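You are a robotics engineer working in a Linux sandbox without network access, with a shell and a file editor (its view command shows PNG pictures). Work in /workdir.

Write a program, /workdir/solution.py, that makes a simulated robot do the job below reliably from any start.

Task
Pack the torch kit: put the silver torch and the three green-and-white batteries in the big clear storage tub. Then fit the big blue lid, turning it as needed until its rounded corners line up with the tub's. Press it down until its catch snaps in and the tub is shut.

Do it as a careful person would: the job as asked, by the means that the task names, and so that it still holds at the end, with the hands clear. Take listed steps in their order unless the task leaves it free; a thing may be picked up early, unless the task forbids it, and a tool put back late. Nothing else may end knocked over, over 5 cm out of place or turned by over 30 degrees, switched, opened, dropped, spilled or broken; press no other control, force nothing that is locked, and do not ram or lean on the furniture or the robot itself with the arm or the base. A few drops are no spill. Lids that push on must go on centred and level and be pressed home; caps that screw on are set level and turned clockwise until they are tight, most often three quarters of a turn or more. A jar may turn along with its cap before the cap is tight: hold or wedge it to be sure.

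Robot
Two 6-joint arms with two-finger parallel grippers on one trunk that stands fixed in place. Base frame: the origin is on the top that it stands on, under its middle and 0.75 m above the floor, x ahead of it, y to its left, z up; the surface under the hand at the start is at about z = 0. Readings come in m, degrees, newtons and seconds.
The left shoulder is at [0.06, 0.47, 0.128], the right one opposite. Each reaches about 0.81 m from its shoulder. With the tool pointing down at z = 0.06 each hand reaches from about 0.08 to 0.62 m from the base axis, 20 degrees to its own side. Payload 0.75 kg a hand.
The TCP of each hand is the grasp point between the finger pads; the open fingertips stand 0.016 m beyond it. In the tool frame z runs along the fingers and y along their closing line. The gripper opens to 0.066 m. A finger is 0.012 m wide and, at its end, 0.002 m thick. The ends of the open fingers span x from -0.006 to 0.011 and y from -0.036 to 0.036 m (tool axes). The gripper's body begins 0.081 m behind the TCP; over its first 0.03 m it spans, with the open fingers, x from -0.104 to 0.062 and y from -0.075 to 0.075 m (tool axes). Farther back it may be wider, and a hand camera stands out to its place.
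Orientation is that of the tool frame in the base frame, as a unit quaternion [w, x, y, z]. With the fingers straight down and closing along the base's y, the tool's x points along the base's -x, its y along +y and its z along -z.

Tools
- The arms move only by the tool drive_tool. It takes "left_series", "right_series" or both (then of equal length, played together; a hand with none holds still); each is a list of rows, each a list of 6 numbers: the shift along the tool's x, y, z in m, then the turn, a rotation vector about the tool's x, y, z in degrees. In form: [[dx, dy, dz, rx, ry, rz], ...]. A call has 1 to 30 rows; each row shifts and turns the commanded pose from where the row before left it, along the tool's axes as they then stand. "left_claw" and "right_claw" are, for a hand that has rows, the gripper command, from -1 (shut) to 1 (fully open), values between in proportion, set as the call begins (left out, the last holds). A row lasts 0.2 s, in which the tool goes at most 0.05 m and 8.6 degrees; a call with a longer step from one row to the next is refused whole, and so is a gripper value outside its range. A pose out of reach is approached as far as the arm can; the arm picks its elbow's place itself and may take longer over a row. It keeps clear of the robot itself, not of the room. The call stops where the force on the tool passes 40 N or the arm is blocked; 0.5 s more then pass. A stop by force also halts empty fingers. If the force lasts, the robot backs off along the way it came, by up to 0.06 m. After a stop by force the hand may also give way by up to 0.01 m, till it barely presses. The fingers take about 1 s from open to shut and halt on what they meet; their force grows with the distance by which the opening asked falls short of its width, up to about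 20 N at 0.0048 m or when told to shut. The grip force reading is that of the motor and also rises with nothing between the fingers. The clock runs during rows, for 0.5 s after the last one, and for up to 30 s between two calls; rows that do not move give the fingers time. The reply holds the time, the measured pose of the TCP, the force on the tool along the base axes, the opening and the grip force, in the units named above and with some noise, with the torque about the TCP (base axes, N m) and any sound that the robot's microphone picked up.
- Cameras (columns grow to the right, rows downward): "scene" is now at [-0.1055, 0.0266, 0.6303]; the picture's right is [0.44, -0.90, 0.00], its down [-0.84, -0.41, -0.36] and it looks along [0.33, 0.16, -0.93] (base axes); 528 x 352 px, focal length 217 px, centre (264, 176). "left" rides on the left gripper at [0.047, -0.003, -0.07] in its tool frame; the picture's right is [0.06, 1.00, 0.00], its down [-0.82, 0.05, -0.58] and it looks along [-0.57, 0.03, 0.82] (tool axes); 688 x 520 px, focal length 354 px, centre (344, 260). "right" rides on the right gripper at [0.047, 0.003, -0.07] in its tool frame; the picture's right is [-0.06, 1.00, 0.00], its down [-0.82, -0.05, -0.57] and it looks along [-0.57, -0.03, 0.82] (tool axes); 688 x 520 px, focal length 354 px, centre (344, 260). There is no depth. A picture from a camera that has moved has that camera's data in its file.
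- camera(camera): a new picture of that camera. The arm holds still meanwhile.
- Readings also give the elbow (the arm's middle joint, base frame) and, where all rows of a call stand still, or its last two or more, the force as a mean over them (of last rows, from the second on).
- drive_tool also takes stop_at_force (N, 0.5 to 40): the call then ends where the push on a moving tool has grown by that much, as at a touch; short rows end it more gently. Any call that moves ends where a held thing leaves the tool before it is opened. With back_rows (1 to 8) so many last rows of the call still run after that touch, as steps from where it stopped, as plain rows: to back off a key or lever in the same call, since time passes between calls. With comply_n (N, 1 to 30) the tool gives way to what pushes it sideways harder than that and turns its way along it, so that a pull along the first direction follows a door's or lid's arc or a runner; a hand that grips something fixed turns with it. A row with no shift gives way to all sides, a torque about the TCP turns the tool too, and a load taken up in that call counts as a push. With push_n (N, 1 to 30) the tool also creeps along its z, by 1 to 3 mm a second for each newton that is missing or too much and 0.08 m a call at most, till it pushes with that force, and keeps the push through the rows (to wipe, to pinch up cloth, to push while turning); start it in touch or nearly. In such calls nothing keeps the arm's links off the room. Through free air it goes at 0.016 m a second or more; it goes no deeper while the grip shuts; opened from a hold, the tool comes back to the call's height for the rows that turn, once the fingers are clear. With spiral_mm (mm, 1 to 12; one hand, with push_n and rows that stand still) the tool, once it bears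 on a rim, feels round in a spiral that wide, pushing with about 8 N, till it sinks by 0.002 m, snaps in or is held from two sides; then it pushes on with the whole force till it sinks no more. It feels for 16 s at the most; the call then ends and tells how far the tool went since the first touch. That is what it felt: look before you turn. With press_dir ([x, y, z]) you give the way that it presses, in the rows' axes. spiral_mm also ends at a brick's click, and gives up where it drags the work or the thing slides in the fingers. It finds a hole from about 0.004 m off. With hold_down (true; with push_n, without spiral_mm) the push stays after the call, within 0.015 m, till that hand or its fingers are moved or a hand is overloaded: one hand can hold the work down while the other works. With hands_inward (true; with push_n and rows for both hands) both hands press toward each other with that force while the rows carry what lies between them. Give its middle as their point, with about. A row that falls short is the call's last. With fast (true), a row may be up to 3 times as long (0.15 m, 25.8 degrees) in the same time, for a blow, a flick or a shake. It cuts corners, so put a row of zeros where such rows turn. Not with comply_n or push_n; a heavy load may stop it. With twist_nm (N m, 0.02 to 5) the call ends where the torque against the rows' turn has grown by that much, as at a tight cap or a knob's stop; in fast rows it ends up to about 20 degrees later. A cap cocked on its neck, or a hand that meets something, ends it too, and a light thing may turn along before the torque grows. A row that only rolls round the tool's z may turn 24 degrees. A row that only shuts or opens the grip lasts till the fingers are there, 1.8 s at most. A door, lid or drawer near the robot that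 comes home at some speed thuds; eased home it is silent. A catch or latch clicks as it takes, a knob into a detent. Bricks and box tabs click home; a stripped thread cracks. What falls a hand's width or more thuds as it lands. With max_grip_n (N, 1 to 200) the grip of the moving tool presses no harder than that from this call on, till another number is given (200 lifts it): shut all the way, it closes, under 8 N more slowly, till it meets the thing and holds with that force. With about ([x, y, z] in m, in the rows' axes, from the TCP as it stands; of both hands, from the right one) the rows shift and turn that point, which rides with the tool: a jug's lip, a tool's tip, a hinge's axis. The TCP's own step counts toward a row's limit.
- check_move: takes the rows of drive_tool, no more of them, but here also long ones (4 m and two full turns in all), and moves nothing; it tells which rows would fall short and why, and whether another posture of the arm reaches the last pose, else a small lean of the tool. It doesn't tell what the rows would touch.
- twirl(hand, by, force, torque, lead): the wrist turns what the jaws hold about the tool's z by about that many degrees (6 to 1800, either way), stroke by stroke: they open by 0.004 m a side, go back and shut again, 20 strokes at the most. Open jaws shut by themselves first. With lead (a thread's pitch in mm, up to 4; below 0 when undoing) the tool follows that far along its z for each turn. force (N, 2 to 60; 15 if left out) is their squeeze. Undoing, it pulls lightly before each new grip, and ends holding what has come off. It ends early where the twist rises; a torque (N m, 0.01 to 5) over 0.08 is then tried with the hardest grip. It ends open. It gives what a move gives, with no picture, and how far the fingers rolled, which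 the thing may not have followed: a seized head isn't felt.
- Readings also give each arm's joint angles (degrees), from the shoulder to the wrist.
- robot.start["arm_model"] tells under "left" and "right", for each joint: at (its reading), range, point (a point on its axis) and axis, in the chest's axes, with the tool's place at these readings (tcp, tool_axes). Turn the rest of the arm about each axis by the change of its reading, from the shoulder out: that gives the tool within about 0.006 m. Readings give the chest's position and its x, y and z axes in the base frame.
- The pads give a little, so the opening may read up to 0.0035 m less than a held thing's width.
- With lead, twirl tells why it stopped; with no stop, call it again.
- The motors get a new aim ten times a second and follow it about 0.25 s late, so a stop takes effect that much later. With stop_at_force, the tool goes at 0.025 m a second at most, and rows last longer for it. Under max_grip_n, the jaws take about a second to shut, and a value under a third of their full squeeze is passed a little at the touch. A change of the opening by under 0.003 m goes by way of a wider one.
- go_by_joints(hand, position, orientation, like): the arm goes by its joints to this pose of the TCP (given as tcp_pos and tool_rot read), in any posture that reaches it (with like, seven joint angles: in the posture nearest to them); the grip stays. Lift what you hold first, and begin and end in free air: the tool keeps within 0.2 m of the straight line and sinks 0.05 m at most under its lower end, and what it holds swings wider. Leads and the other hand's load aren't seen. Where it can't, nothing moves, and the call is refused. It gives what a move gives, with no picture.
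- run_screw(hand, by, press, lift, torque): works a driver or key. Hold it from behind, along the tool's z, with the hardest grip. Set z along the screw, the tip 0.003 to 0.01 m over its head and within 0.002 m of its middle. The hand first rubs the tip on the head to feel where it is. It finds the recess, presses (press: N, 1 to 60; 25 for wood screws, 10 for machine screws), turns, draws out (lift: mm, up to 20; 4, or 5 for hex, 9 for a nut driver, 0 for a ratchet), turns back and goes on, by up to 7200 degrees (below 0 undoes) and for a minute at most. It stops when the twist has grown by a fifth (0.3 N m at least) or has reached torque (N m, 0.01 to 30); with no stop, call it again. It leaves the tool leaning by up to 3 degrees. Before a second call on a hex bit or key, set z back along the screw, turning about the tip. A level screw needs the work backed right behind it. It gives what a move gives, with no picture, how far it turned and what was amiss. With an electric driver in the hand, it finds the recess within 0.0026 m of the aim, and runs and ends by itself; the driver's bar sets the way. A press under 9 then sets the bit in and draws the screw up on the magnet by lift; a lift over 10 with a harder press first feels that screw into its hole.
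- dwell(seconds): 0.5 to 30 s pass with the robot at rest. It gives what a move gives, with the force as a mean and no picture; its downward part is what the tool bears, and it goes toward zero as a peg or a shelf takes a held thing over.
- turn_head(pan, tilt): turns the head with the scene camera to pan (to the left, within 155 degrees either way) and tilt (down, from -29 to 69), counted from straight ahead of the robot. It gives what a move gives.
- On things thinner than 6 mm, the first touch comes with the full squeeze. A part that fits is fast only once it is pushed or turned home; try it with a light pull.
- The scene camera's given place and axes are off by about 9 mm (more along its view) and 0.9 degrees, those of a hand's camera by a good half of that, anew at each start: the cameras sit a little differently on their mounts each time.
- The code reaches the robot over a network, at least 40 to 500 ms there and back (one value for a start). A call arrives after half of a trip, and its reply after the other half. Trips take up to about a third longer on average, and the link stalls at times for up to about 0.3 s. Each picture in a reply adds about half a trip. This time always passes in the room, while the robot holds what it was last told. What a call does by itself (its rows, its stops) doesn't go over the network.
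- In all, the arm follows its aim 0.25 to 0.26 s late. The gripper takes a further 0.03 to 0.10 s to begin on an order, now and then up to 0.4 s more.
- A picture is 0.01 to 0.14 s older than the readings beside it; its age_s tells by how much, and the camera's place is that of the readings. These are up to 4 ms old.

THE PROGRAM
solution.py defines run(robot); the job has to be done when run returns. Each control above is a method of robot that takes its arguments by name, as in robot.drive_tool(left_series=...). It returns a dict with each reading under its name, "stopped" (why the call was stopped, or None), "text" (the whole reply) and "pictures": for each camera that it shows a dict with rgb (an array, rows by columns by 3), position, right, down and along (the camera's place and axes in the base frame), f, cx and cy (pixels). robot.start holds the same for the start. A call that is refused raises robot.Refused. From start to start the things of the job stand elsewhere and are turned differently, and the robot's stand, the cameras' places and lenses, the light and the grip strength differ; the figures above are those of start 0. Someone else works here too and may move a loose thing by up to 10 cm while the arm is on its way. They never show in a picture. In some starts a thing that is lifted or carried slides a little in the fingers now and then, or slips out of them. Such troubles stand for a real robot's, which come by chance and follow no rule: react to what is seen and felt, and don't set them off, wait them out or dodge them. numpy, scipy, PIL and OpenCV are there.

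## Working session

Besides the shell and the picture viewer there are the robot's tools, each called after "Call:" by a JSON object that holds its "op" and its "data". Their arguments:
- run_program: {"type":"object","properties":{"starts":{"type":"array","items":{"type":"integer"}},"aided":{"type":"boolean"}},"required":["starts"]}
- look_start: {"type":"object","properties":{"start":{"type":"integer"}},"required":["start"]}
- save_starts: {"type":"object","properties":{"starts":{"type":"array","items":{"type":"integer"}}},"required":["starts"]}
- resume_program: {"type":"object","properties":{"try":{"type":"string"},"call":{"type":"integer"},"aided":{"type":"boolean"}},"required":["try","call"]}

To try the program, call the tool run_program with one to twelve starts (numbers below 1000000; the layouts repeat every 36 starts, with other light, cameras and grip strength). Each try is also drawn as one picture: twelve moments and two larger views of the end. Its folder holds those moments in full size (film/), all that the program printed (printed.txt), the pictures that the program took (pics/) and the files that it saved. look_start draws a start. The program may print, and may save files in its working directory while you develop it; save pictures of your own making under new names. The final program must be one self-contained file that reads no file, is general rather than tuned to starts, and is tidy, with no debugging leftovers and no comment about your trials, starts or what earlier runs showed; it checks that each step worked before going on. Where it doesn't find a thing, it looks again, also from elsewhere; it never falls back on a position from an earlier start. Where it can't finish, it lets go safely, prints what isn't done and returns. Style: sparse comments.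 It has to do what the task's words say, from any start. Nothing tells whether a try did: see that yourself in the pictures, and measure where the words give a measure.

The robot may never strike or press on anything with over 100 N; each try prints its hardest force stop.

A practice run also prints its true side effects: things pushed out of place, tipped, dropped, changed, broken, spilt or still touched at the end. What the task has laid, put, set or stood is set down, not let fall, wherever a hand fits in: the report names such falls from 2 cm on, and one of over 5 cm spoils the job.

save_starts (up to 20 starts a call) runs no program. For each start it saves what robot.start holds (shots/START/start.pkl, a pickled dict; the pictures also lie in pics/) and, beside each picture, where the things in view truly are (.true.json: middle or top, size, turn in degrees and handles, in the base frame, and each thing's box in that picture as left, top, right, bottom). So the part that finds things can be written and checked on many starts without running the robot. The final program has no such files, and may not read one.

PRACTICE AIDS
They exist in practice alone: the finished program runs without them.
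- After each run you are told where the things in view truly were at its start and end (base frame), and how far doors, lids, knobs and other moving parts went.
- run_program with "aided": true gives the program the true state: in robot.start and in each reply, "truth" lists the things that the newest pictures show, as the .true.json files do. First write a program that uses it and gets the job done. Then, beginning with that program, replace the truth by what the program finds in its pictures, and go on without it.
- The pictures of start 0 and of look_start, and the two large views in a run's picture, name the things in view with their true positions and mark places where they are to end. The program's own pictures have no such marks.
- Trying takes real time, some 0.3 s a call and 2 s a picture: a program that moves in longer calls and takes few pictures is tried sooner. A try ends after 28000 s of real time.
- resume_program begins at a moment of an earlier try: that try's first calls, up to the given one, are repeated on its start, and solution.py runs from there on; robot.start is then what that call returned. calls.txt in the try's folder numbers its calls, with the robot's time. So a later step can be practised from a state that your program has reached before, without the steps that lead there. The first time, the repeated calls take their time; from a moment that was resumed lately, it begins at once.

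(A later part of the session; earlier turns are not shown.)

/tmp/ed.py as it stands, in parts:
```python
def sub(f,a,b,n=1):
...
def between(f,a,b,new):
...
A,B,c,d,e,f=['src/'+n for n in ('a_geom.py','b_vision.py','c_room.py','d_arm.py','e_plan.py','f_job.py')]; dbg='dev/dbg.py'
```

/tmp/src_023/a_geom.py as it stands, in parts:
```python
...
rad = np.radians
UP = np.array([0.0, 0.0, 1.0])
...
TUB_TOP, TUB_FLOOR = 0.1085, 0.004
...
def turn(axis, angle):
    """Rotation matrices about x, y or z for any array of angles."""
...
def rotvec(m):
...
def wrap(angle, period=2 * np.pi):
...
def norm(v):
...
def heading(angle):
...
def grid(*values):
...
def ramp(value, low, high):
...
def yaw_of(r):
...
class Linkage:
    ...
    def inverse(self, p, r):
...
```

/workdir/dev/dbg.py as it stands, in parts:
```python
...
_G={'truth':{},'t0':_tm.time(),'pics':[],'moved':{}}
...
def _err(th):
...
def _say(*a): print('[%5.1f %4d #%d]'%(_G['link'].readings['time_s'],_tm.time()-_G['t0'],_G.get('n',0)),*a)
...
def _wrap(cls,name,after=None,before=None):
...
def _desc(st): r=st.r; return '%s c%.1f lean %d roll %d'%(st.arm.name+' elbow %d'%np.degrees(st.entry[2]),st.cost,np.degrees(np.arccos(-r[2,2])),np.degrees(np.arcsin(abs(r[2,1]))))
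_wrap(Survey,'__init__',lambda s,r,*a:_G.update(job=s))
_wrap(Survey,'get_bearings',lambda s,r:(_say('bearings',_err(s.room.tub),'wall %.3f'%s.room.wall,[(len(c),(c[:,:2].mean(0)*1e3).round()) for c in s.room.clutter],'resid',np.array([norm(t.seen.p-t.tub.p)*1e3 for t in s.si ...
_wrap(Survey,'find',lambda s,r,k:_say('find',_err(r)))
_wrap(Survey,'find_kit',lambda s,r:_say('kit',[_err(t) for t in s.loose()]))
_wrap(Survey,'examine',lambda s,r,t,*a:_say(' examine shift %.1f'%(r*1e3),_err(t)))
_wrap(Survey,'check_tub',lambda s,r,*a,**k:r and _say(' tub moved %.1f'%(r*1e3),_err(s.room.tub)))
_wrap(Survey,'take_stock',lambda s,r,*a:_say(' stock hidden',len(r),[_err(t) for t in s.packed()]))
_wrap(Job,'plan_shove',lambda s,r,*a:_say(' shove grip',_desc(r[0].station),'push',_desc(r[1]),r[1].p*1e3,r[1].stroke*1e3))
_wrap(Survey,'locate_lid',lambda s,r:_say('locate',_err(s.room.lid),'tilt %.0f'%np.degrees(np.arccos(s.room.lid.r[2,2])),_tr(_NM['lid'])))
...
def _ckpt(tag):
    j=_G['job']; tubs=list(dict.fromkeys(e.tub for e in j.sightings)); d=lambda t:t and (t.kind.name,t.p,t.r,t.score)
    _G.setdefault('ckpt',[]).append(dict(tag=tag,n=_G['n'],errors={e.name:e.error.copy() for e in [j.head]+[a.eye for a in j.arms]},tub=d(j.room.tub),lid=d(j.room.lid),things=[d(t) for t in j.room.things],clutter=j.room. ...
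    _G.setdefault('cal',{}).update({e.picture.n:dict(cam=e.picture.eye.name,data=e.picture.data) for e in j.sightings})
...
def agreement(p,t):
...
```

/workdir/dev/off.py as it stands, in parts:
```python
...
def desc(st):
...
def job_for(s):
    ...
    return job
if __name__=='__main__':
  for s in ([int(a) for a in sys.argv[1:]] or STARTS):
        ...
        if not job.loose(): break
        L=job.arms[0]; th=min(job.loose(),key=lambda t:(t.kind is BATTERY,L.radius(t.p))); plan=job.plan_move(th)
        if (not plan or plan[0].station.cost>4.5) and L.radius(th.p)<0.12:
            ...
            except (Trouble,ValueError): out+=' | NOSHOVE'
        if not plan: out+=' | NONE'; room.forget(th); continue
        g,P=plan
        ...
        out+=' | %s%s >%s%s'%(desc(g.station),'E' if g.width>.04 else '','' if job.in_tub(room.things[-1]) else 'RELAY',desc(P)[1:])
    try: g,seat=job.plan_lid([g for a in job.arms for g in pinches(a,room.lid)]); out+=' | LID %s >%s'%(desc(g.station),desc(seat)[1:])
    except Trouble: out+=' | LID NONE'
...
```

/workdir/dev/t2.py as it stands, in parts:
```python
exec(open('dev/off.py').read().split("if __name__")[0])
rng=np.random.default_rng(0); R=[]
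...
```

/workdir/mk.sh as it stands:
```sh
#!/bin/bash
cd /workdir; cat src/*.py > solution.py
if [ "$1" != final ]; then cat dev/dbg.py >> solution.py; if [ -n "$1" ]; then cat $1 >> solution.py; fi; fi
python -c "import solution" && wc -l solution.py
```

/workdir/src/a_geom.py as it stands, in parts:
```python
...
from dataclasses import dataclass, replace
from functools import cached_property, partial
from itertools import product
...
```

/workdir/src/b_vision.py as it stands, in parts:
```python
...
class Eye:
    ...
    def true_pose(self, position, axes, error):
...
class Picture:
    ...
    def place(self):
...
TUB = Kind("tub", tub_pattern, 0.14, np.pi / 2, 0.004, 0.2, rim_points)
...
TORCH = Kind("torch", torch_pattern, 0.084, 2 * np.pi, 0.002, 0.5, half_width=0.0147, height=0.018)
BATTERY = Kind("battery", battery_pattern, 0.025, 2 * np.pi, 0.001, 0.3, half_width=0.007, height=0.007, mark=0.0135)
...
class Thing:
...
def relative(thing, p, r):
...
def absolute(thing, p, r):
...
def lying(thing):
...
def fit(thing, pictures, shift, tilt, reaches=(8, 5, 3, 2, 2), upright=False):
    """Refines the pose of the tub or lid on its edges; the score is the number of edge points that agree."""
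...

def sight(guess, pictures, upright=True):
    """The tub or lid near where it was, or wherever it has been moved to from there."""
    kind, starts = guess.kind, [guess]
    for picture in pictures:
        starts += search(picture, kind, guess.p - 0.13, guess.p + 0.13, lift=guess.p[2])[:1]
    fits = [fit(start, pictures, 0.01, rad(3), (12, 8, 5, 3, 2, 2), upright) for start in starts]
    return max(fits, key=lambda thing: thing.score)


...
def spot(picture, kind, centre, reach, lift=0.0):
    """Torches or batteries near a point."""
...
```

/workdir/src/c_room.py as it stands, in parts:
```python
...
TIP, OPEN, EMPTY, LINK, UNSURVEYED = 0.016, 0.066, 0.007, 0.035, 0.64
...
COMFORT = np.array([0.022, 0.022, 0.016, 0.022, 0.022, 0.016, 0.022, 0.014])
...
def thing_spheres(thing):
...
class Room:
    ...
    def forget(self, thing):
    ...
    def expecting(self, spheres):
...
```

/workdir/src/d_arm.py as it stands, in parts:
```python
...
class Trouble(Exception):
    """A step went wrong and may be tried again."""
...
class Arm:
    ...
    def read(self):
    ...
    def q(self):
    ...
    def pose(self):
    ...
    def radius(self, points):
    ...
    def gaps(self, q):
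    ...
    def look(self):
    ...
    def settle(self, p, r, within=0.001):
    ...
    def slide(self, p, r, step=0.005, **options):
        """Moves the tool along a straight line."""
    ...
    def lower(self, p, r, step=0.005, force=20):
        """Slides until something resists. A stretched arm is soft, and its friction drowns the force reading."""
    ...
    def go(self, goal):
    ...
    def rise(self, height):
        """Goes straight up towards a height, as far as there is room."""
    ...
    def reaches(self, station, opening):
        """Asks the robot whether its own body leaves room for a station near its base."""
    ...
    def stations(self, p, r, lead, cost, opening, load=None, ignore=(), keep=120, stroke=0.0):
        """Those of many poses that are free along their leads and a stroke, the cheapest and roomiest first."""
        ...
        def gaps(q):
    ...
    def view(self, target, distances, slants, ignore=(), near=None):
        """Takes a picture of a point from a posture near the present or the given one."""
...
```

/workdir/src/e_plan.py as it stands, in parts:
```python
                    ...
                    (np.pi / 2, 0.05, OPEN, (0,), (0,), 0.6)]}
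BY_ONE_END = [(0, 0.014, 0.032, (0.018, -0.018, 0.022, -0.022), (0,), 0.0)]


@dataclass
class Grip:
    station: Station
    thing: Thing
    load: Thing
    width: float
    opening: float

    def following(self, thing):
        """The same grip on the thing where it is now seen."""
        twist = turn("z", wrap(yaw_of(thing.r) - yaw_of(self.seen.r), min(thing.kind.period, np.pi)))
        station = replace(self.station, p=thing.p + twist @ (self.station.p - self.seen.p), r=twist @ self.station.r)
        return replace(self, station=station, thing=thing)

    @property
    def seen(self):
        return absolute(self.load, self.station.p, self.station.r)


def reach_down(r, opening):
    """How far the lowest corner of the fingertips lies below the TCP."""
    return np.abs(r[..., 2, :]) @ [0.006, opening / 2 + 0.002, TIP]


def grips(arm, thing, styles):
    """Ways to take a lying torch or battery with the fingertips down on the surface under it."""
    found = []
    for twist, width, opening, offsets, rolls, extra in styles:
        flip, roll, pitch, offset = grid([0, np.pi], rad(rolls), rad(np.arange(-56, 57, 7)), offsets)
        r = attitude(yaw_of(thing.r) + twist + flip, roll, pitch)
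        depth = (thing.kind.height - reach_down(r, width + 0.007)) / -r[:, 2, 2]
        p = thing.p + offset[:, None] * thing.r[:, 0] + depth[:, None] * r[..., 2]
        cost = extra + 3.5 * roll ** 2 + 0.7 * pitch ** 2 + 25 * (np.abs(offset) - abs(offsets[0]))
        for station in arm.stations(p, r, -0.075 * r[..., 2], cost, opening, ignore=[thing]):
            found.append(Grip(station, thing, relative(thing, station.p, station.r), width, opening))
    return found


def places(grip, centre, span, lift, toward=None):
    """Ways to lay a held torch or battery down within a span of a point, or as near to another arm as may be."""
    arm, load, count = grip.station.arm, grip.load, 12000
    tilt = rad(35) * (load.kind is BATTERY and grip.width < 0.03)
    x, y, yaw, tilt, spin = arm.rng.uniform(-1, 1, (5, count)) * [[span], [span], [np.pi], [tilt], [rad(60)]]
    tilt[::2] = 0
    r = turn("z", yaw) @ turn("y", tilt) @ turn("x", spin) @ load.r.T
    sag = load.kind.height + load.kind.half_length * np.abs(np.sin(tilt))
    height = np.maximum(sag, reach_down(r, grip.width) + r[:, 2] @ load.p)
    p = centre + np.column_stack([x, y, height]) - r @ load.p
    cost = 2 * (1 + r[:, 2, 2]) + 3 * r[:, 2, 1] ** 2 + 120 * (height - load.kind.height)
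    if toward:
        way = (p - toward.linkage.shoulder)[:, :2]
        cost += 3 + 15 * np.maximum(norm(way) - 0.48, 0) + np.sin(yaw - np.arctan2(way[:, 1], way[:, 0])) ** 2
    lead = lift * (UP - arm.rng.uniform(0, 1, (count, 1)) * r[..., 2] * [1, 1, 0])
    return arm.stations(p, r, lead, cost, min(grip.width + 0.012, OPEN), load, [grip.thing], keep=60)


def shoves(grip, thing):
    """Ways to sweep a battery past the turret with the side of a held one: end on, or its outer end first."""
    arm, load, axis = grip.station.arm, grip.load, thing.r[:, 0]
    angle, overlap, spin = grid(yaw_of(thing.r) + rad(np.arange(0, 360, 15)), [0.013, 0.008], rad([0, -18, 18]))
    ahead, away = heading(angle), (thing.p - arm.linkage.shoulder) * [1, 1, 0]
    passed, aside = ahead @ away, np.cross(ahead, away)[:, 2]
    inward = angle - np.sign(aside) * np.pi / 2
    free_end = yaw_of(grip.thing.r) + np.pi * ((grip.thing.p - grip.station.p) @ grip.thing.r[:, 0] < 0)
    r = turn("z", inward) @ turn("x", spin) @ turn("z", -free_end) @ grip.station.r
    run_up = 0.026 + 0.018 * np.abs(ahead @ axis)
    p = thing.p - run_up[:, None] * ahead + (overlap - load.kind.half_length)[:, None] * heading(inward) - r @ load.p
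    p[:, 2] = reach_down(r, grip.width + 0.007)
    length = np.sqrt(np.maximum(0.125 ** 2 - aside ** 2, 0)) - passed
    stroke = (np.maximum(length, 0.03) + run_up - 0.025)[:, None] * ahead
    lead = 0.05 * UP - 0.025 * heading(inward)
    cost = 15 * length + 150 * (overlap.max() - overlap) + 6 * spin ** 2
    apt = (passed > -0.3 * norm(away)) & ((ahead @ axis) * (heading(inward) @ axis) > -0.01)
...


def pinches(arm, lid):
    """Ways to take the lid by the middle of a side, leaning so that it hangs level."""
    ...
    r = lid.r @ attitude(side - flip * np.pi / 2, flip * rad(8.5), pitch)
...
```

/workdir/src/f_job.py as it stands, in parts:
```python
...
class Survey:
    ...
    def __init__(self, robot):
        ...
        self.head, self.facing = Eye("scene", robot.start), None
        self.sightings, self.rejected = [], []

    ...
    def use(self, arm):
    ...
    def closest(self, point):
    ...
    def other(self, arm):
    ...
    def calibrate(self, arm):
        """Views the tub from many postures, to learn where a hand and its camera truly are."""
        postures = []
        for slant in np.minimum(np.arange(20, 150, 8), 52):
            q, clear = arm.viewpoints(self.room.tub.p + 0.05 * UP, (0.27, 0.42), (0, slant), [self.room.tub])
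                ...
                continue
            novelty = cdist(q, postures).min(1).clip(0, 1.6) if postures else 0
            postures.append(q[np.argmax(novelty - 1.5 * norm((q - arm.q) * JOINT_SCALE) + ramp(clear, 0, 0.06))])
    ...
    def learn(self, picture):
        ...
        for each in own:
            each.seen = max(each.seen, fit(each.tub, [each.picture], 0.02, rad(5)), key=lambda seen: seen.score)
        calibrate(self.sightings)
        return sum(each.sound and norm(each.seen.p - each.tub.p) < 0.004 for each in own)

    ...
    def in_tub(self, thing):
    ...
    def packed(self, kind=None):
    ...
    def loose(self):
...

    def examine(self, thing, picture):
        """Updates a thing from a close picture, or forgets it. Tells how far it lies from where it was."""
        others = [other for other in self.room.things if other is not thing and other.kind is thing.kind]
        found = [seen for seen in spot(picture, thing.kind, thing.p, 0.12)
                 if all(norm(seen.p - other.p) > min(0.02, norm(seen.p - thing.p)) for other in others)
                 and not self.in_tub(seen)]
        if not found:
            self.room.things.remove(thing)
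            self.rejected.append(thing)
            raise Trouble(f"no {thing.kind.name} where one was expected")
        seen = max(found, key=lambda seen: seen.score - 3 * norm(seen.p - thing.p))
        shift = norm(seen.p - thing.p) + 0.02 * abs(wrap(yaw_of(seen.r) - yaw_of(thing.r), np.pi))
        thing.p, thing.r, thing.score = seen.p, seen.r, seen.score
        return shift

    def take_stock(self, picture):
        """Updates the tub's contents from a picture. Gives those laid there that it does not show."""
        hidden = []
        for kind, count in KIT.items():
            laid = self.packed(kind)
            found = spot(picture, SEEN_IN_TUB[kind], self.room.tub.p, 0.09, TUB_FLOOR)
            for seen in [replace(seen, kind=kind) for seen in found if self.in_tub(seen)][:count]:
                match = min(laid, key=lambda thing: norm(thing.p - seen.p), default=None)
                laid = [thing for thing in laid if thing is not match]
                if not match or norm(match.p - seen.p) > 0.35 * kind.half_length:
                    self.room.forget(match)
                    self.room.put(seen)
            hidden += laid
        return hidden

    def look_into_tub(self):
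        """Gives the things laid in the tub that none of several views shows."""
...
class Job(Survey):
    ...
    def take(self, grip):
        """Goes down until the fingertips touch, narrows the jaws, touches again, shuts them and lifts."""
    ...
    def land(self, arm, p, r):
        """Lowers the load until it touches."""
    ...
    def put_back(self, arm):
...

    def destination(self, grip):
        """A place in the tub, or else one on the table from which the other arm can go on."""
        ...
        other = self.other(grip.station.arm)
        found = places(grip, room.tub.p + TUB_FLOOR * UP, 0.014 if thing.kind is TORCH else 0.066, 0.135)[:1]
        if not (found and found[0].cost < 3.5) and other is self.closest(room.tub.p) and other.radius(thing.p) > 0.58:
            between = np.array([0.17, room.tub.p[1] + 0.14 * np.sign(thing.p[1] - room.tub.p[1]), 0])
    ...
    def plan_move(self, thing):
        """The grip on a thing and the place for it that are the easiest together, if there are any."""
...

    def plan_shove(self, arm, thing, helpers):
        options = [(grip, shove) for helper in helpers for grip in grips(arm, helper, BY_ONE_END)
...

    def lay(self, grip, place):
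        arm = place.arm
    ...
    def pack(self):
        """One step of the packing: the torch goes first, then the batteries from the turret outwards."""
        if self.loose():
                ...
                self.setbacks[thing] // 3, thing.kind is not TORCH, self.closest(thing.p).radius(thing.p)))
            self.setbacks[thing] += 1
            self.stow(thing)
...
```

```bash
cd /workdir && cp -r src /tmp/src_026 && cat /tmp/ed.py && cat > /tmp/e1.py <<'E'
exec(open('/tmp/ed.py').read())
between(B,'@dataclass\nclass Sighting:','def sight(guess','''@dataclass
class Sighting:
    picture: Picture
    seen: Thing
    landmark: Thing

    @property
    def sound(self):
        return self.seen.kind is not TUB or self.seen.score > 0.42 * self.picture.f


def calibrate(sightings):
    """Finds the errors of cameras and arms, and the places of the landmarks, that make all sightings agree."""
    eyes = list(dict.fromkeys(each.picture.eye for each in sightings))
    marks = list(dict.fromkeys(each.landmark for each in sightings))
    spread, count = np.concatenate([eye.spread for eye in eyes] + [np.ones(3 * len(marks))]), 12 * len(eyes)
    first = np.concatenate([eye.error for eye in eyes] + [[*mark.p[:2], yaw_of(mark.r)] for mark in marks]) / spread
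    noise = np.diag(np.repeat([0.0012, rad(0.3)], 3) ** 2)
    local = [relative(each.seen, each.picture.position, each.picture.axes) for each in sightings]
    whiten = [np.linalg.inv(np.linalg.cholesky(4 * np.linalg.inv(each.seen.information + np.eye(6)) + noise))
              for each in sightings]

    @cache
    def seen_with(index, error):
        picture = sightings[index].picture
        return absolute(local[index], *picture.eye.true_pose(*picture.read, np.array(error)))

    def unpack(scaled):
        x = scaled * spread
        return dict(zip(eyes, x[:count].reshape(-1, 12))), dict(zip(marks, x[count:].reshape(-1, 3)))

    def misses(scaled):
        errors, places = unpack(scaled)
        out = [scaled[:count], (scaled - first)[count:]]
        for index, (each, weights) in enumerate(zip(sightings, whiten)):
            seen, (x, y, yaw) = seen_with(index, tuple(errors[each.picture.eye])), places[each.landmark]
            miss = weights @ [*seen.p - [x, y, seen.kind.height], -seen.r[1, 2], seen.r[0, 2],
                              wrap(yaw_of(seen.r) - yaw, seen.kind.period)]
            out.append(each.sound * miss / (1 + miss @ miss / 9) ** 0.3)
        return np.concatenate(out)

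    errors, places = unpack(optimize.least_squares(misses, first, x_scale="jac", ftol=1e-5).x)
    for eye, error in errors.items():
        eye.error = error
    for mark, (x, y, yaw) in places.items():
        mark.p, mark.r = np.array([x, y, mark.kind.height]), turn("z", yaw)
    for each, seen in zip(sightings, local):
        each.picture.place()
        each.seen = absolute(seen, each.picture.position, each.picture.axes)


''')
sub(A,'from functools import cached_property, partial','from functools import cache, cached_property, partial')
sub(f,'fit(each.tub, [each.picture]','fit(each.landmark, [each.picture]')
sub(f,'norm(each.seen.p - each.tub.p) < 0.004','norm(each.seen.p - each.landmark.p) < 0.004')
sub(f,'self.sightings, self.rejected = [], []','self.sightings, self.landmarks, self.rejected = [], {}, []')
sub(f,'''        postures = []
        for slant''','''        postures, weights = [], np.array([1.5, 2.5, 1.5, 1, 1, 0.8])
        for slant''')
sub(f,'cdist(q, postures).min(1)','cdist(q * weights, postures * weights).min(1)')
between(f,'    def examine(self','    def take_stock','''    def examine(self, thing, picture):
        """Updates a thing from a close picture, or forgets it."""
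        if not self.recognise(thing, picture, 0.12):
            self.room.forget(thing)
            self.rejected.append(thing)
            raise Trouble(f"no {thing.kind.name} where one was expected")

    def recognise(self, thing, picture, reach):
        """Looks for a thing near its place. Views of it that differ a little refine the calibration."""
        others = [other for other in self.room.things if other is not thing and other.kind is thing.kind]
        found = [seen for seen in spot(picture, thing.kind, thing.p, reach)
                 if all(norm(seen.p - other.p) > min(0.02, norm(seen.p - thing.p)) for other in others)
                 and not self.in_tub(seen)]
        if not found:
            return False
        seen = max(found, key=lambda seen: seen.score - 3 * norm(seen.p - thing.p))
        ray = (seen.p - picture.position) / norm(seen.p - picture.position)
        seen.information = np.pad(np.eye(3) - np.outer(ray, ray), (0, 3)) / (0.1 * thing.kind.half_width) ** 2
        same = thing in self.landmarks and norm(seen.p - thing.p) < 0.028 \\
            and abs(wrap(yaw_of(seen.r) - yaw_of(thing.r), np.pi)) < rad(12)
        if not same:
            self.landmarks[thing] = lying(seen)
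        self.sightings.append(Sighting(picture, seen, self.landmarks[thing]))
        if same:
            calibrate(self.sightings)
        ray = self.sightings[-1].seen.p - picture.position
        thing.p = picture.position + ray * (thing.kind.height - picture.position[2]) / ray[2]
        thing.r, thing.score = turn("z", yaw_of(self.sightings[-1].seen.r)), seen.score
        return True

''')
sub(e,'BY_ONE_END = [(0, 0.014, 0.032, (0.018, -0.018, 0.022, -0.022), (0,), 0.0)]','BY_THE_NECK = [(0, 0.0294, 0.054, (0.008,), (0,), 0.0)]')
between(e,'def shoves(','def pinches(','''def sweeps(grip, battery):
    """Ways to sweep a battery into the open with the side of the torch's tail."""
    arm, load = grip.station.arm, grip.load
    angle, side, overlap, length = grid(rad(np.arange(0, 360, 15)), [-1, 1], [0.034, 0.027, 0.02, 0.013],
                                        [0.045, 0.07, 0.095, 0.12, 0.145])
    ahead, tail = heading(yaw_of(battery.r) + angle), heading(yaw_of(battery.r) + angle + side * np.pi / 2)
    run_up = 0.034 + 0.018 * np.abs(np.cos(angle))
    r = turn("z", np.arctan2(-tail[:, 1], -tail[:, 0])) @ load.r.T
    p = (battery.p + (TORCH.height - BATTERY.height) * UP - run_up[:, None] * ahead
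         + (overlap - TORCH.half_length)[:, None] * tail - r @ load.p)
    end = battery.p + length[:, None] * ahead
    # Met at its outer end first, a battery swings towards the tail's tip.
    swing = BATTERY.half_length * (1 - np.abs(np.sin(angle))) * (side * np.sin(2 * angle) < -0.01)
    cost = (6 * length + 150 * np.maximum(0.02 + swing - overlap, 0) + 6 * ramp(arm.radius(end), 0.165, 0.12) ** 2
            + 4 * ramp(arm.room.distances(end, arm, [battery]).min(1), 0.065, 0.03) + 3 * ramp(end[:, 0], 0.08, 0))
    apt = (ahead @ (battery.p - arm.linkage.shoulder) > -0.02) & (arm.radius(end) > 0.12)
    return arm.stations(p[apt], r[apt], 0.05 * UP, cost[apt], grip.width, load, [battery, grip.thing], 25,
                        ((length + 0.012)[:, None] * ahead)[apt])


''')
sub(e,'def places(grip, centre, span, lift, toward=None):','def places(grip, centre, span, lift, toward=None, ignore=()):')
sub(e,'load, [grip.thing], keep=60)','load, [grip.thing, *ignore], keep=60)')
sub(f,'''        found = places(grip, room.tub.p + TUB_FLOOR * UP, 0.014 if thing.kind is TORCH else 0.066, 0.135)[:1]
''','''        found = self.places_in_tub(grip)[:1]
''')
sub(f,'''    def destination(self, grip):''','''    def places_in_tub(self, grip):
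        """Batteries keep a lane free for the torch; if they have rolled into it, it goes on top of them."""
        floor = self.room.tub.p + TUB_FLOOR * UP
        if grip.load.kind is TORCH:
            return places(grip, floor, 0.014, 0.135) or places(grip, floor, 0.014, 0.135, ignore=self.packed())
        lane = Thing(TORCH, floor + 0.012 * UP, turn("z", np.pi / 2))
        with self.room.expecting([] if self.packed(TORCH) else [thing_spheres(lane) + [0, 0, 0, 0.004]]):
            return places(grip, floor, 0.066, 0.135)

    def destination(self, grip):''')
between(f,'    def plan_shove(','    def lay(','''    def plan_sweep(self, battery, torch):
        arm = self.closest(battery.p)
        options = [(grip, sweep) for grip in grips(arm, torch, BY_THE_NECK)[:12] for sweep in sweeps(grip, battery)]
        for grip, sweep in sorted(options, key=lambda pair: pair[0].station.cost + pair[1].cost)[:20]:
            if arm.reaches(sweep, grip.width) and arm.reaches(grip.station, grip.opening):
                return grip, sweep
        return None

    def inspect(self, thing, station=None):
        """Looks closely at a thing: with the nearest hand, or from near a station with the hand that goes there."""
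        arm = self.use(station.arm if station else self.closest(thing.p))
        arm.grip(OPEN, 1)
        distances = (0.28, 0.36) if thing.kind is TORCH else (0.17, 0.28)
        self.examine(thing, arm.view(thing.p, distances, (0, 40), [thing], station and station.entry))
        return arm

    def pick(self, grip):
        arm, thing = self.use(grip.station.arm), grip.thing
        arm.grip(grip.opening, 3)
        arm.go(grip.station.entry)
        picture = arm.look()
        if thing.kind is BATTERY:
            self.examine(thing, picture)
        elif agreement(picture, thing) < 0.3:
            raise Trouble("the torch is not under the hand")
        adjusted = grip.following(thing)
        if norm(adjusted.station.p - grip.station.p) + 0.02 * norm(rotvec(adjusted.station.r @ grip.station.r.T)) > 0.009:
            raise Trouble(f"the {thing.kind.name} is not under the hand")
        self.take(adjusted)

    def dislodge(self, battery, grip, sweep):
        """Sweeps a battery out with the torch from where no finger can go."""
        arm, planned = sweep.arm, battery.p
        self.pick(grip)
        arm.go(sweep.entry)
        self.recognise(battery, arm.look(), 0.012)
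        p = sweep.p + battery.p - planned
        arm.lower(p + 0.4 * sweep.lead, sweep.r)
        self.land(arm, p, sweep.r)
        p[2] = arm.pose[0][2]
        arm.settle(p, sweep.r, 0.002)
        battery.p = battery.p + sweep.stroke
        arm.slide(p + sweep.stroke, sweep.r, 0.004)
        arm.slide(p + 0.9 * sweep.stroke + sweep.lead, sweep.r)
        self.put_back(arm)

    def stow(self, thing):
        self.landmarks.clear()
        arm = self.inspect(thing)
        plan = self.plan_move(thing)
        if plan and plan[0].station.arm is not arm:
            self.inspect(thing, plan[0].station)
            plan = self.plan_move(thing)
        if thing.kind is BATTERY and (not plan or plan[0].station.cost + self.setbacks[thing] > 5.5):
            for torch in [other for other in self.loose() if other.kind is TORCH]:
                self.inspect(torch)
                way_out = self.plan_sweep(thing, torch)
                if way_out:
                    return self.dislodge(thing, *way_out)
        if not plan:
            raise Trouble(f"no way to move the {thing.kind.name}")
        self.pick(plan[0])
        plan[1].arm.rise(0.16)
        return self.lay(*plan)

''')
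between(f,'        """One step of the packing','            self.setbacks[thing] += 1','''        """One step of the packing: the batteries from the open table inwards, then the torch."""
        if self.loose():
            thing = min(self.loose(), key=lambda thing: (
                self.setbacks[thing] // 3 + 2 * (thing.kind is TORCH), -self.closest(thing.p).radius(thing.p)))
''')
sub(dbg,"norm(t.seen.p-t.tub.p)","norm(t.seen.p-t.landmark.p)")
sub(dbg,"_wrap(Survey,'examine',lambda s,r,t,*a:_say(' examine shift %.1f'%(r*1e3),_err(t)))","_wrap(Survey,'recognise',lambda s,r,t,p,*a:_say(' see',p.eye.name[0],r and _err(t),'dz %.1f'%((_G['z0']-p.position[2])*1e3)),lambda s,t,p,*a:_G.update(z0=p.position[2]))")
sub(dbg,"_wrap(Job,'plan_shove',lambda s,r,*a:_say(' shove grip',_desc(r[0].station),'push',_desc(r[1]),r[1].p*1e3,r[1].stroke*1e3))","_wrap(Job,'plan_sweep',lambda s,r,*a:_say(' sweep',r and (_desc(r[0].station),_desc(r[1]),(r[1].p*1e3).round(),(r[1].stroke*1e3).round())))")
sub(dbg,"dict.fromkeys(e.tub for e in j.sightings)","dict.fromkeys(e.landmark for e in j.sightings)")
sub(dbg,"tubs.index(e.tub)","tubs.index(e.landmark)")
E
python /tmp/e1.py && ./mk.sh
```

```text
def sub(f,a,b,n=1):
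    s=open(f).read(); assert s.count(a)>=1,(f,a); open(f,'w').write(s.replace(a,b) if n==0 else s.replace(a,b,n))
def between(f,a,b,new):
    s=open(f).read(); i=s.index(a); j=s.index(b,i) if b else len(s); open(f,'w').write(s[:i]+new+s[j:])
A,B,c,d,e,f=['src/'+n for n in ('a_geom.py','b_vision.py','c_room.py','d_arm.py','e_plan.py','f_job.py')]; dbg='dev/dbg.py'
1819 solution.py
```

```bash
cd /workdir && python - <<'E'
s=open('dev/off.py').read()
i=s.index("        L=job.arms[0]; th=min"); j=s.index("        if not plan: out+=")
s=s[:i]+'''        th=min(job.loose(),key=lambda t:(t.kind is TORCH,-job.closest(t.p).radius(t.p))); plan=job.plan_move(th)
        if th.kind is BATTERY and (not plan or plan[0].station.cost>4.5):
            w=job.plan_sweep(th,[t for t in job.loose() if t.kind is TORCH][0])
            if w:
                g,S=w; u=S.stroke/norm(S.stroke); out+=' | SWEEP(%s) %s >%s'%(plan and '%.1f'%plan[0].station.cost,desc(g.station),desc(S))
                t=absolute(g.load,S.p,S.r); out+=' off%d ov%d'%(np.degrees(np.arccos(min(1,abs(u@th.r[:,0])))),1e3*(0.084+(th.p-t.p)@t.r[:,0])); p0=th.p; th.p=th.p+S.stroke-0.012*u; out+=' %s->%s'%((p0[:2]*1e3).round(),(th.p[:2]*1e3).round())
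                th.r=th.r if abs(u@th.r[:,0])>.99 else turn('z',np.arctan2(u[1],u[0])+np.pi/2); continue
            out+=' | NOSWEEP'
'''+s[j:]
s=s.replace("    try: g,seat","    if 0: pass\n    try: g,seat").replace("    if 0: pass\n","")
open('dev/off.py','w').write(s)
E
export OMP_NUM_THREADS=1 OPENBLAS_NUM_THREADS=1
(python dev/off.py 1 4 5 11 13 0 33 > /tmp/o1.txt 2>&1 &  python dev/off.py 18 24 25 30 35 7 34 > /tmp/o2.txt 2>&1; wait); cat /tmp/o1.txt /tmp/o2.txt
```

```text
 1 | l c0.1 e125 l 7 r 0 > c0.9 e69 l 8 r 4 | l c1.1 e123 l21 r 0E > c0.8 e80 l 2 r 0 | NOSWEEP | NONE | l c0.4 e125 l14 r14 > c0.9 e80 l 4 r 4 | LID r c0.2 e122 l35 r 8 > c0.5 e62 l35 r 8 7s
 4 | l c0.7 e132 l19 r18 > c0.7 e60 l11 r 9 | l c0.4 e115 l 7 r 0 > c0.8 e64 l 7 r 0 | SWEEP(None) l c0.5 e108 l 7 r 0 >l c1.4 e133 l 7 r 0 off14 ov20 [ -1. 387.]->[ 78. 296.] | l c0.4 e126 l14 r 0 > c1.3 e68 l16 r 9 | l c0.3 e113 l 7 r 0 > c1.7 e69 l 9 r 6 | LID r c0.3 e126 l35 r 8 > c0.3 e76 l35 r 8 20s
 5 | l c0.3 e129 l 9 r 6 > c1.0 e62 l13 r 5 | l c3.7 e115 l41 r24 > c2.2 e84 l23 r10 | SWEEP(None) l c0.2 e121 l14 r 0 >l c5.9 e131 l14 r 0 off0 ov20 [160. 449.]->[188. 484.] | l c3.7 e128 l24 r24 > c1.7 e79 l 9 r 6 | l c0.2 e119 l 7 r 0 > c1.4 e71 l 7 r 0 | LID r c0.9 e106 l29 r 8 > c1.1 e82 l29 r 8 18s
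11 | l c1.6 e132 l31 r24 > c0.8 e96 l21 r 1 | l c0.1 e132 l 7 r 0 > c0.8 e84 l 7 r 2 | NOSWEEP | NONE | l c0.4 e138 l15 r14 > c1.0 e92 l 7 r 2 | LID r c0.2 e146 l35 r 8 > c0.7 e73 l35 r 8 9s
13 | l c0.2 e119 l 7 r 0 > c0.9 e64 l 7 r 2 | l c0.3 e127 l 9 r 6 > c0.8 e60 l 7 r 1 | NOSWEEP | NONE | l c0.7 e132 l21 r21 > c1.3 e65 l 1 r 1 | LID r c0.2 e126 l35 r 8 > c0.3 e76 l35 r 8 15s
 0 | l c0.4 e126 l13 r12 > c0.8 e73 l10 r 7 | l c0.4 e129 l13 r12 > c0.8 e55 l 8 r 5 | NOSWEEP | NONE | l c0.3 e126 l 0 r 0 > c1.5 e68 l 8 r 8 | LID r c0.2 e122 l35 r 8 > c1.1 e88 l35 r 8 42s
33 | r c1.5 e55 l35 r 0E > c0.5 e86 l 1 r 0 | r c0.9 e58 l27 r18 > c1.0 e70 l21 r 9 | r c1.2 e57 l36 r12 > c2.7 e103 l30 r11 | r c1.9 e52 l15 r 7 > c2.2 e100 l14 r 4 | LID r c0.2 e145 l35 r 8 > c0.2 e119 l35 r 8 44s
18 | l c0.2 e132 l 7 r 0 > c0.9 e69 l11 r 9 | l c0.3 e136 l 9 r 6 > c0.7 e62 l12 r10 | l c1.6 e126 l27 r18 > c5.0 e67 l14 r 8 | l c1.0 e134 l27 r28 > c1.2 e69 l 6 r 6 | LID r c0.3 e141 l35 r 8 > c0.7 e72 l35 r 8 21s
24 | l c0.3 e124 l 9 r 6 > c0.6 e59 l11 r 9 | l c0.2 e130 l 7 r 0 > c1.0 e60 l 9 r 6 | l c0.9 e121 l28 r 6 > c2.7 e62 l 7 r 0 | l c0.2 e113 l 7 r 0 > c2.2 e63 l11 r 9 | LID r c0.2 e149 l35 r 8 > c0.7 e85 l35 r 8 22s
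25 | l c0.2 e132 l14 r 0 > c0.9 e60 l14 r 4 | l c0.6 e124 l21 r 6 > c1.6 e69 l 6 r 1 | NOSWEEP | NONE | l c0.2 e106 l 7 r 0 > c1.2 e68 l 7 r 3 | LID r c0.3 e143 l35 r 8 > c0.6 e79 l35 r 8 18s
30 | l c0.2 e119 l14 r 0 > c0.8 e68 l14 r 0 | l c0.2 e126 l15 r 6 > c1.0 e77 l17 r11 | l c1.7 e127 l21 r 0E > c1.7 e69 l11 r 0 | l c0.4 e122 l14 r 0 > c1.6 e88 l14 r 0 | LID r c0.3 e111 l35 r 8 > c1.1 e82 l35 r 8 13s
35 | l c0.3 e125 l 7 r 0 > c0.9 e61 l11 r 0 | NOSWEEP | NONE | SWEEP(5.1) l c2.5 e101 l 7 r 0 >l c4.1 e134 l 7 r 0 off90 ov12 [ 81. 384.]->[176. 377.] | l c0.7 e118 l35 r 6 > c1.4 e66 l21 r 0 | l c0.4 e118 l14 r14 > c0.9 e68 l 2 r 2 | LID r c0.2 e122 l35 r 8 > c0.3 e73 l35 r 8 20s
 7 | l c0.1 e129 l 7 r 0 > c0.9 e79 l11 r 9 | l c1.0 e124 l21 r 0E > c0.4 e80 l 7 r 0 | l c0.5 e125 l21 r 6 > c3.0 e83 l19 r 1 | l c0.5 e134 l25 r14 > c1.6 e96 l21 r 3 | LID l c0.4 e63 l35 r 8 > c0.2 e118 l35 r 8 14s
34 | r c0.9 e63 l32 r18 > c1.1 e103 l28 r 7 | r c0.5 e60 l21 r 0 > c1.1 e94 l23 r10 | l c0.3 e126 l 7 r 0 >RELAY c3.4 e76 l 8 r 3 | r c0.5 e58 l 9 r 6 > c1.0 e88 l 7 r 1 | r c0.8 e60 l22 r21 > c2.0 e78 l 9 r 6 | LID r c0.2 e142 l35 r 8 > c0.2 e122 l35 r 8 57s
```

```bash
cd /workdir && cat > /tmp/t.py <<'E'
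import sys
args=sys.argv[1:]; sys.argv=sys.argv[:1]
exec(open('dev/off.py').read().split("if __name__")[0])
for s in map(int,args):
    job=job_for(s); room=job.room; L=job.arms[0]
    for t in list(room.things):
        if t.kind is BATTERY and L.radius(t.p)>0.122: room.forget(t)
    th=max([t for t in room.things if t.kind is BATTERY],key=lambda t:L.radius(t.p)); torch=[t for t in room.things if t.kind is TORCH][0]
    G=grips(L,torch,BY_THE_NECK); print(s,th.p,len(G),[desc(g.station) for g in G[:3]])
    cap=[]; st=L.stations
    L.stations=lambda *a:cap.append(a) or []
    best=[]
    for g in G[:4]:
        sweeps(g,th); p,r,lead,cost,op,load,ign,keep,stroke=cap[-1]; C=Counter()
        for i in np.argsort(cost):
            sh=np.vstack([np.linspace(0,lead,5),np.linspace(0,stroke[i],7)])
            gp=room.gaps(L,L.linkage.inverse(p[i]+sh,r[i]),op,load,ign,True).min(0)
            C[tuple(np.flatnonzero(gp<0.002))]+=1
            best.append((gp.min(),cost[i],list(np.argsort(cost)).index(i),gp,stroke[i],desc(g.station)))
        print('  ',C.most_common(5),C[()])
    ok=[b for b in best if b[0]>0.002]
    for b in sorted(ok,key=lambda b:b[1]+(3*ramp(b[3],COMFORT,0.002)**2).sum())[:3]: print('     %.3f %.1f rank %d'%b[:3],b[3]*1e3,b[4]*1e3,b[5])
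E
export OMP_NUM_THREADS=1 OPENBLAS_NUM_THREADS=1
(python /tmp/t.py 1 13 0 > /tmp/o1.txt 2>&1 &  python /tmp/t.py 11 25 35 > /tmp/o2.txt 2>&1; wait); cat /tmp/o1.txt /tmp/o2.txt | sed 's/np.int64//g'
```

```text
1 [0.047 0.389 0.007] 2 ['l c3.4 e148 l56 r 0', 'l c3.8 e146 l49 r 0']
   [(((0), (1), (2), (6)), 380), (((0), (2), (6)), 48), (((0), (1), (2), (6), (7)), 8), (((0), (2), (3), (6), (7)), 5), (((0), (2), (3), (6)), 3)] 0
   [(((0), (1), (2), (6)), 282), (((1), (2), (6)), 100), (((0), (2), (6)), 58), (((0), (1), (2), (6), (7)), 8)] 0
13 [0.153 0.427 0.007] 0 []
0 [0.156 0.462 0.007] 11 ['l c0.2 e129 l 0 r 0', 'l c0.2 e134 l 7 r 0', 'l c0.3 e139 l14 r 0']
   [(((0), (1), (2), (6)), 149), (((1), (2), (6), (7)), 138), (((0), (1), (2), (6), (7)), 111), (((0), (2), (6), (7)), 62), (((1), (2), (6)), 47)] 0
   [(((1), (2), (6), (7)), 139), (((0), (1), (2), (6)), 121), (((0), (1), (2), (6), (7)), 65), (((0), (6), (7)), 64), (((1), (2), (6)), 61)] 0
   [(((1), (2), (6), (7)), 121), (((0), (1), (2), (6)), 97), (((1), (2), (6)), 69), (((0), (7)), 67), (((0), (6), (7)), 54)] 0
   [(((2), (6), (7)), 156), (((0), (1), (2), (6)), 148), (((0), (1), (2), (6), (7)), 82), (((2), (7)), 67), (((1), (2), (6), (7)), 29)] 0
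11 [0.14  0.388 0.007] 0 []
25 [0.147 0.41  0.007] 17 ['l c0.2 e108 l 0 r 0', 'l c0.2 e114 l 7 r 0', 'l c0.2 e102 l 7 r 0']
   [(((1), (2), (6)), 220), (((0), (1), (2), (6)), 177), (((0), (2), (6)), 79), (((2), (6)), 15), (((0), (2)), 13)] 0
   [(((1), (2), (6)), 272), (((0), (1), (2), (6)), 191), (((0), (2), (6)), 36), (((2), (6)), 5)] 0
   [(((0), (1), (2), (6)), 167), (((1), (2), (6)), 155), (((0),), 64), (((0), (6)), 58), (((6),), 25)] 0
   [(((1), (2), (6)), 167), (((0), (1), (2), (6)), 115), (((2),), 112), (((2), (6)), 110)] 0
35 [0.154 0.421 0.007] 8 ['l c0.2 e103 l 0 r 0', 'l c0.2 e101 l 7 r 0', 'l c0.3 e98 l14 r 0']
   [(((0), (1), (2), (6), (7)), 168), (((2), (6), (7)), 131), (((7),), 88), (((1), (2), (6), (7)), 71), (((2), (7)), 32)] 2
   [(((0), (1), (2), (6), (7)), 165), (((1), (2), (6), (7)), 136), (((0), (7)), 71), (((0), (6), (7)), 60), (((2), (6), (7)), 30)] 0
   [(((0), (1), (2), (6), (7)), 141), (((1), (2), (6), (7)), 121), (((0), (7)), 110), (((2), (6), (7)), 73), (((0), (6), (7)), 24)] 0
   [(((1), (2), (6), (7)), 189), (((0), (1), (2), (6), (7)), 172), (((0), (2), (6), (7)), 81), (((1), (2), (6)), 26), (((2), (6), (7)), 22)] 0
     0.009 6.1 rank 454 [159.63   38.277   8.778  93.    134.698  83.029  20.33    9.521] [45.522 34.303  0.   ] l c0.2 e103 l 0 r 0
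     0.003 5.1 rank 372 [150.297  38.277   3.133  93.    138.911  88.386  13.334   5.71 ] [45.522 34.303  0.   ] l c0.2 e103 l 0 r 0
```

```bash
cd /workdir && cat > /tmp/t.py <<'E'
exec(open('dev/off.py').read().split("if __name__")[0])
s=25
job=job_for(s); room=job.room; L=job.arms[0]
for t in list(room.things):
    if t.kind is BATTERY and L.radius(t.p)>0.122: room.forget(t)
th=max([t for t in room.things if t.kind is BATTERY],key=lambda t:L.radius(t.p)); torch=[t for t in room.things if t.kind is TORCH][0]
G=grips(L,torch,BY_THE_NECK)
print([(desc(g.station),g.load.r[:,0].round(2),g.load.p.round(3)) for g in G])
cap=[]; L.stations=lambda *a:cap.append(a) or []
for g in G[2:4]:
    sweeps(g,th); p,r,lead,cost,op,load,ign,keep,stroke=cap[-1]
    for i in np.argsort(cost)[:10]:
        sh=np.vstack([np.linspace(0,lead,5),np.linspace(0,stroke[i],7)]); q=L.linkage.inverse(p[i]+sh,r[i])
        gp=room.gaps(L,q,op,load,ign,True).min(0)
        print('%.1f'%cost[i],(p[i]*1e3).round(),(stroke[i]*1e3).round(),(gp*1e3).round(),np.degrees(q[0]).round(),np.degrees(q[-1]).round())
E
python /tmp/t.py
```

```text
[('l c0.2 e108 l 0 r 0', array([ 1., -0.,  0.]), array([-0.008, -0.   , -0.002])), ('l c0.2 e114 l 7 r 0', array([ 0.99, -0.  ,  0.12]), array([-0.008,  0.   , -0.002])), ('l c0.2 e102 l 7 r 0', array([ 0.99, -0.  , -0.12]), array([-0.008, -0.   , -0.   ])), ('l c0.3 e120 l14 r 0', array([-0.97, -0.  ,  0.24]), array([ 0.008, -0.   , -0.003])), ('l c0.3 e120 l14 r 0', array([ 0.97, -0.  ,  0.24]), array([-0.008,  0.   , -0.003])), ('l c0.3 e126 l21 r 0', array([-0.93, -0.  ,  0.36]), array([ 0.007,  0.   , -0.004])), ('l c0.3 e126 l21 r 0', array([ 0.93, -0.  ,  0.36]), array([-0.007, -0.   , -0.004])), ('l c0.4 e132 l27 r 0', array([-0.88, -0.  ,  0.47]), array([ 0.007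,  0.   , -0.005])), ('l c0.4 e132 l27 r 0', array([ 0.88, -0.  ,  0.47]), array([-0.007, -0.   , -0.005])), ('l c0.5 e137 l35 r 0', array([-0.82, -0.  ,  0.57]), array([ 0.007,  0.   , -0.006])), ('l c0.5 e137 l35 r 0', array([ 0.82, -0.  ,  0.57]), array([-0.007, -0.   , -0.006])), ('l c0.7 e142 l42 r 0', array([-0.74, -0.  ,  0.67]), array([ 0.006,  0.   , -0.008])), ('l c0.8 e142 l42 r 0', array([ 0.74, -0.  ,  0.67]), array([-0.006, -0.   , -0.008])), ('l c0.8 e146 l49 r 0', array([-0.66, -0.  ,  0.75]), array([ 0.005,  0.   , -0.011])), ('l c2.3 e149 l56 r 0', array([-0.56, -0.  ,  0.83]), array([ 0.004, -0.   , -0.014])), ('l c2.8 e114 l 7 r 0', array([-0.99, -0.  ,  0.12]), array([ 0.008, -0.   , -0.002])), ('l c3.1 e95 l14 r 0', array([ 0.97, -0.  , -0.24]), array([-0.008, -0.   ,  0.001]))]
0.4 [ 99. 476.  17.] [82. -1.  0.] [ -8. -45. -75.  88. 168. 179. -71.  76.] [ 38. -48. 161.  -6.  71. 131.] [ 13. -18. 151.  -9.  49. 110.]
0.4 [122. 492.  17.] [ 79. -23.   0.] [ 36. -16. -72.  88. 145. 176. -40.  63.] [ 33. -32. 157.  -5.  61. 142.] [  9. -12. 147.  -9.  48. 121.]
0.4 [ 98. 469.  17.] [82. -1.  0.] [-13. -45. -68.  88. 168. 173. -72.  83.] [ 31. -50. 161.  -6.  72. 124.] [ 10. -19. 151.  -9.  49. 107.]
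0.4 [ 86. 367.  17.] [ 79. -23.   0.] [ 97. -10. -31.  88. 186.  93. -36. 180.] [ -81.  -17.  151.    4.   53. -158.] [ -57.   -5.  142.    7.   48. -136.]
0.4 [118. 478.  17.] [ 79. -23.   0.] [ 23. -29. -76.  88. 149. 163. -54.  76.] [ 26. -37. 159.  -6.  63. 135.] [  4. -13. 148.  -9.  48. 116.]
0.4 [120. 485.  17.] [ 79. -23.   0.] [ 29. -22. -71.  88. 147. 170. -47.  69.] [ 30. -35. 158.  -6.  62. 139.] [  6. -13. 147.  -9.  48. 118.]
0.4 [ 99. 483.  17.] [82. -1.  0.] [ -2. -40. -79.  88. 168. 186. -65.  69.] [ 44. -45. 161.  -5.  70. 137.] [ 16. -18. 151.  -9.  50. 113.]
0.4 [ 96. 353.  17.] [82. -1.  0.] [ 60. -10. -10.  88. 171.  89. -37. 191.] [ -76.  -13.  147.    2.   52. -166.] [ -50.   -4.  141.    6.   49. -144.]
0.4 [ 82. 434.  17.] [ 20. -80.   0.] [-17. -45. -65.  88. 223. 108. -65. 172.] [ -93.  -51.  162.    7.   72. -109.] [ -82.  -19.  151.    9.   49. -102.]
0.4 [201. 463.  17.] [ 20. -80.   0.] [ 53.   5.   4.  88. 124. 111. -20. 139.] [ -0.  -8. 144.  -2.  51. 167.] [-24.  -1. 138.  -6.  49. 146.]
0.4 [ 99. 476.  17.] [82. -1.  0.] [  2. -45. -69.  80. 169. 196. -72.  76.] [ -48.  -43.  161.   10.   73. -141.] [ -20.  -16.  151.   17.   51. -120.]
0.4 [122. 492.  17.] [ 79. -23.   0.] [ -1. -47. -76.  80. 153. 194. -69.  63.] [ -26.  -44.  161.   15.   66. -107.] [ -20.  -14.  150.   19.   47. -108.]
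0.4 [ 98. 469.  17.] [82. -1.  0.] [  9. -41. -73.  80. 169. 189. -66.  83.] [ -53.  -40.  160.    9.   71. -145.] [ -23.  -16.  151.   17.   52. -123.]
0.4 [ 86. 367.  17.] [ 79. -23.   0.] [ 19.   7. -45.  80. 178.  89. -20. 180.] [-55. -37. 160. -14.  49.  59.] [-34. -12. 149. -20.  41.  87.]
0.4 [118. 479.  17.] [ 79. -23.   0.] [  5. -43. -69.  80. 157. 181. -67.  76.] [ -40.  -42.  161.   14.   68. -120.] [ -26.  -14.  149.   19.   48. -113.]
0.4 [120. 486.  17.] [ 79. -23.   0.] [  1. -48. -75.  80. 155. 187. -72.  69.] [ -33.  -43.  161.   15.   67. -114.] [ -23.  -14.  149.   19.   48. -110.]
0.4 [ 99. 483.  17.] [82. -1.  0.] [ -5. -44. -68.  80. 169. 203. -71.  69.] [ -43.  -45.  162.   11.   74. -136.] [ -17.  -17.  151.   17.   51. -118.]
0.4 [ 96. 353.  17.] [82. -1.  0.] [ 31.  10. -41.  80. 170.  87. -21. 191.] [-62. -33. 158. -10.  43.  36.] [-31. -13. 149. -20.  39.  75.]
0.4 [ 81. 433.  17.] [ 20. -80.   0.] [ 23. -31. -74.  80. 235. 102. -55. 172.] [-20. -35. 159.  -8.  68. 150.] [-50. -14. 149. -16.  52. 127.]
0.4 [201. 463.  17.] [ 20. -80.   0.] [ 54.  26. -35.  80. 120. 105.  -6. 139.] [-11. -26. 156.  10.  38. -32.] [-41. -11. 147.  19.  37. -70.]
```

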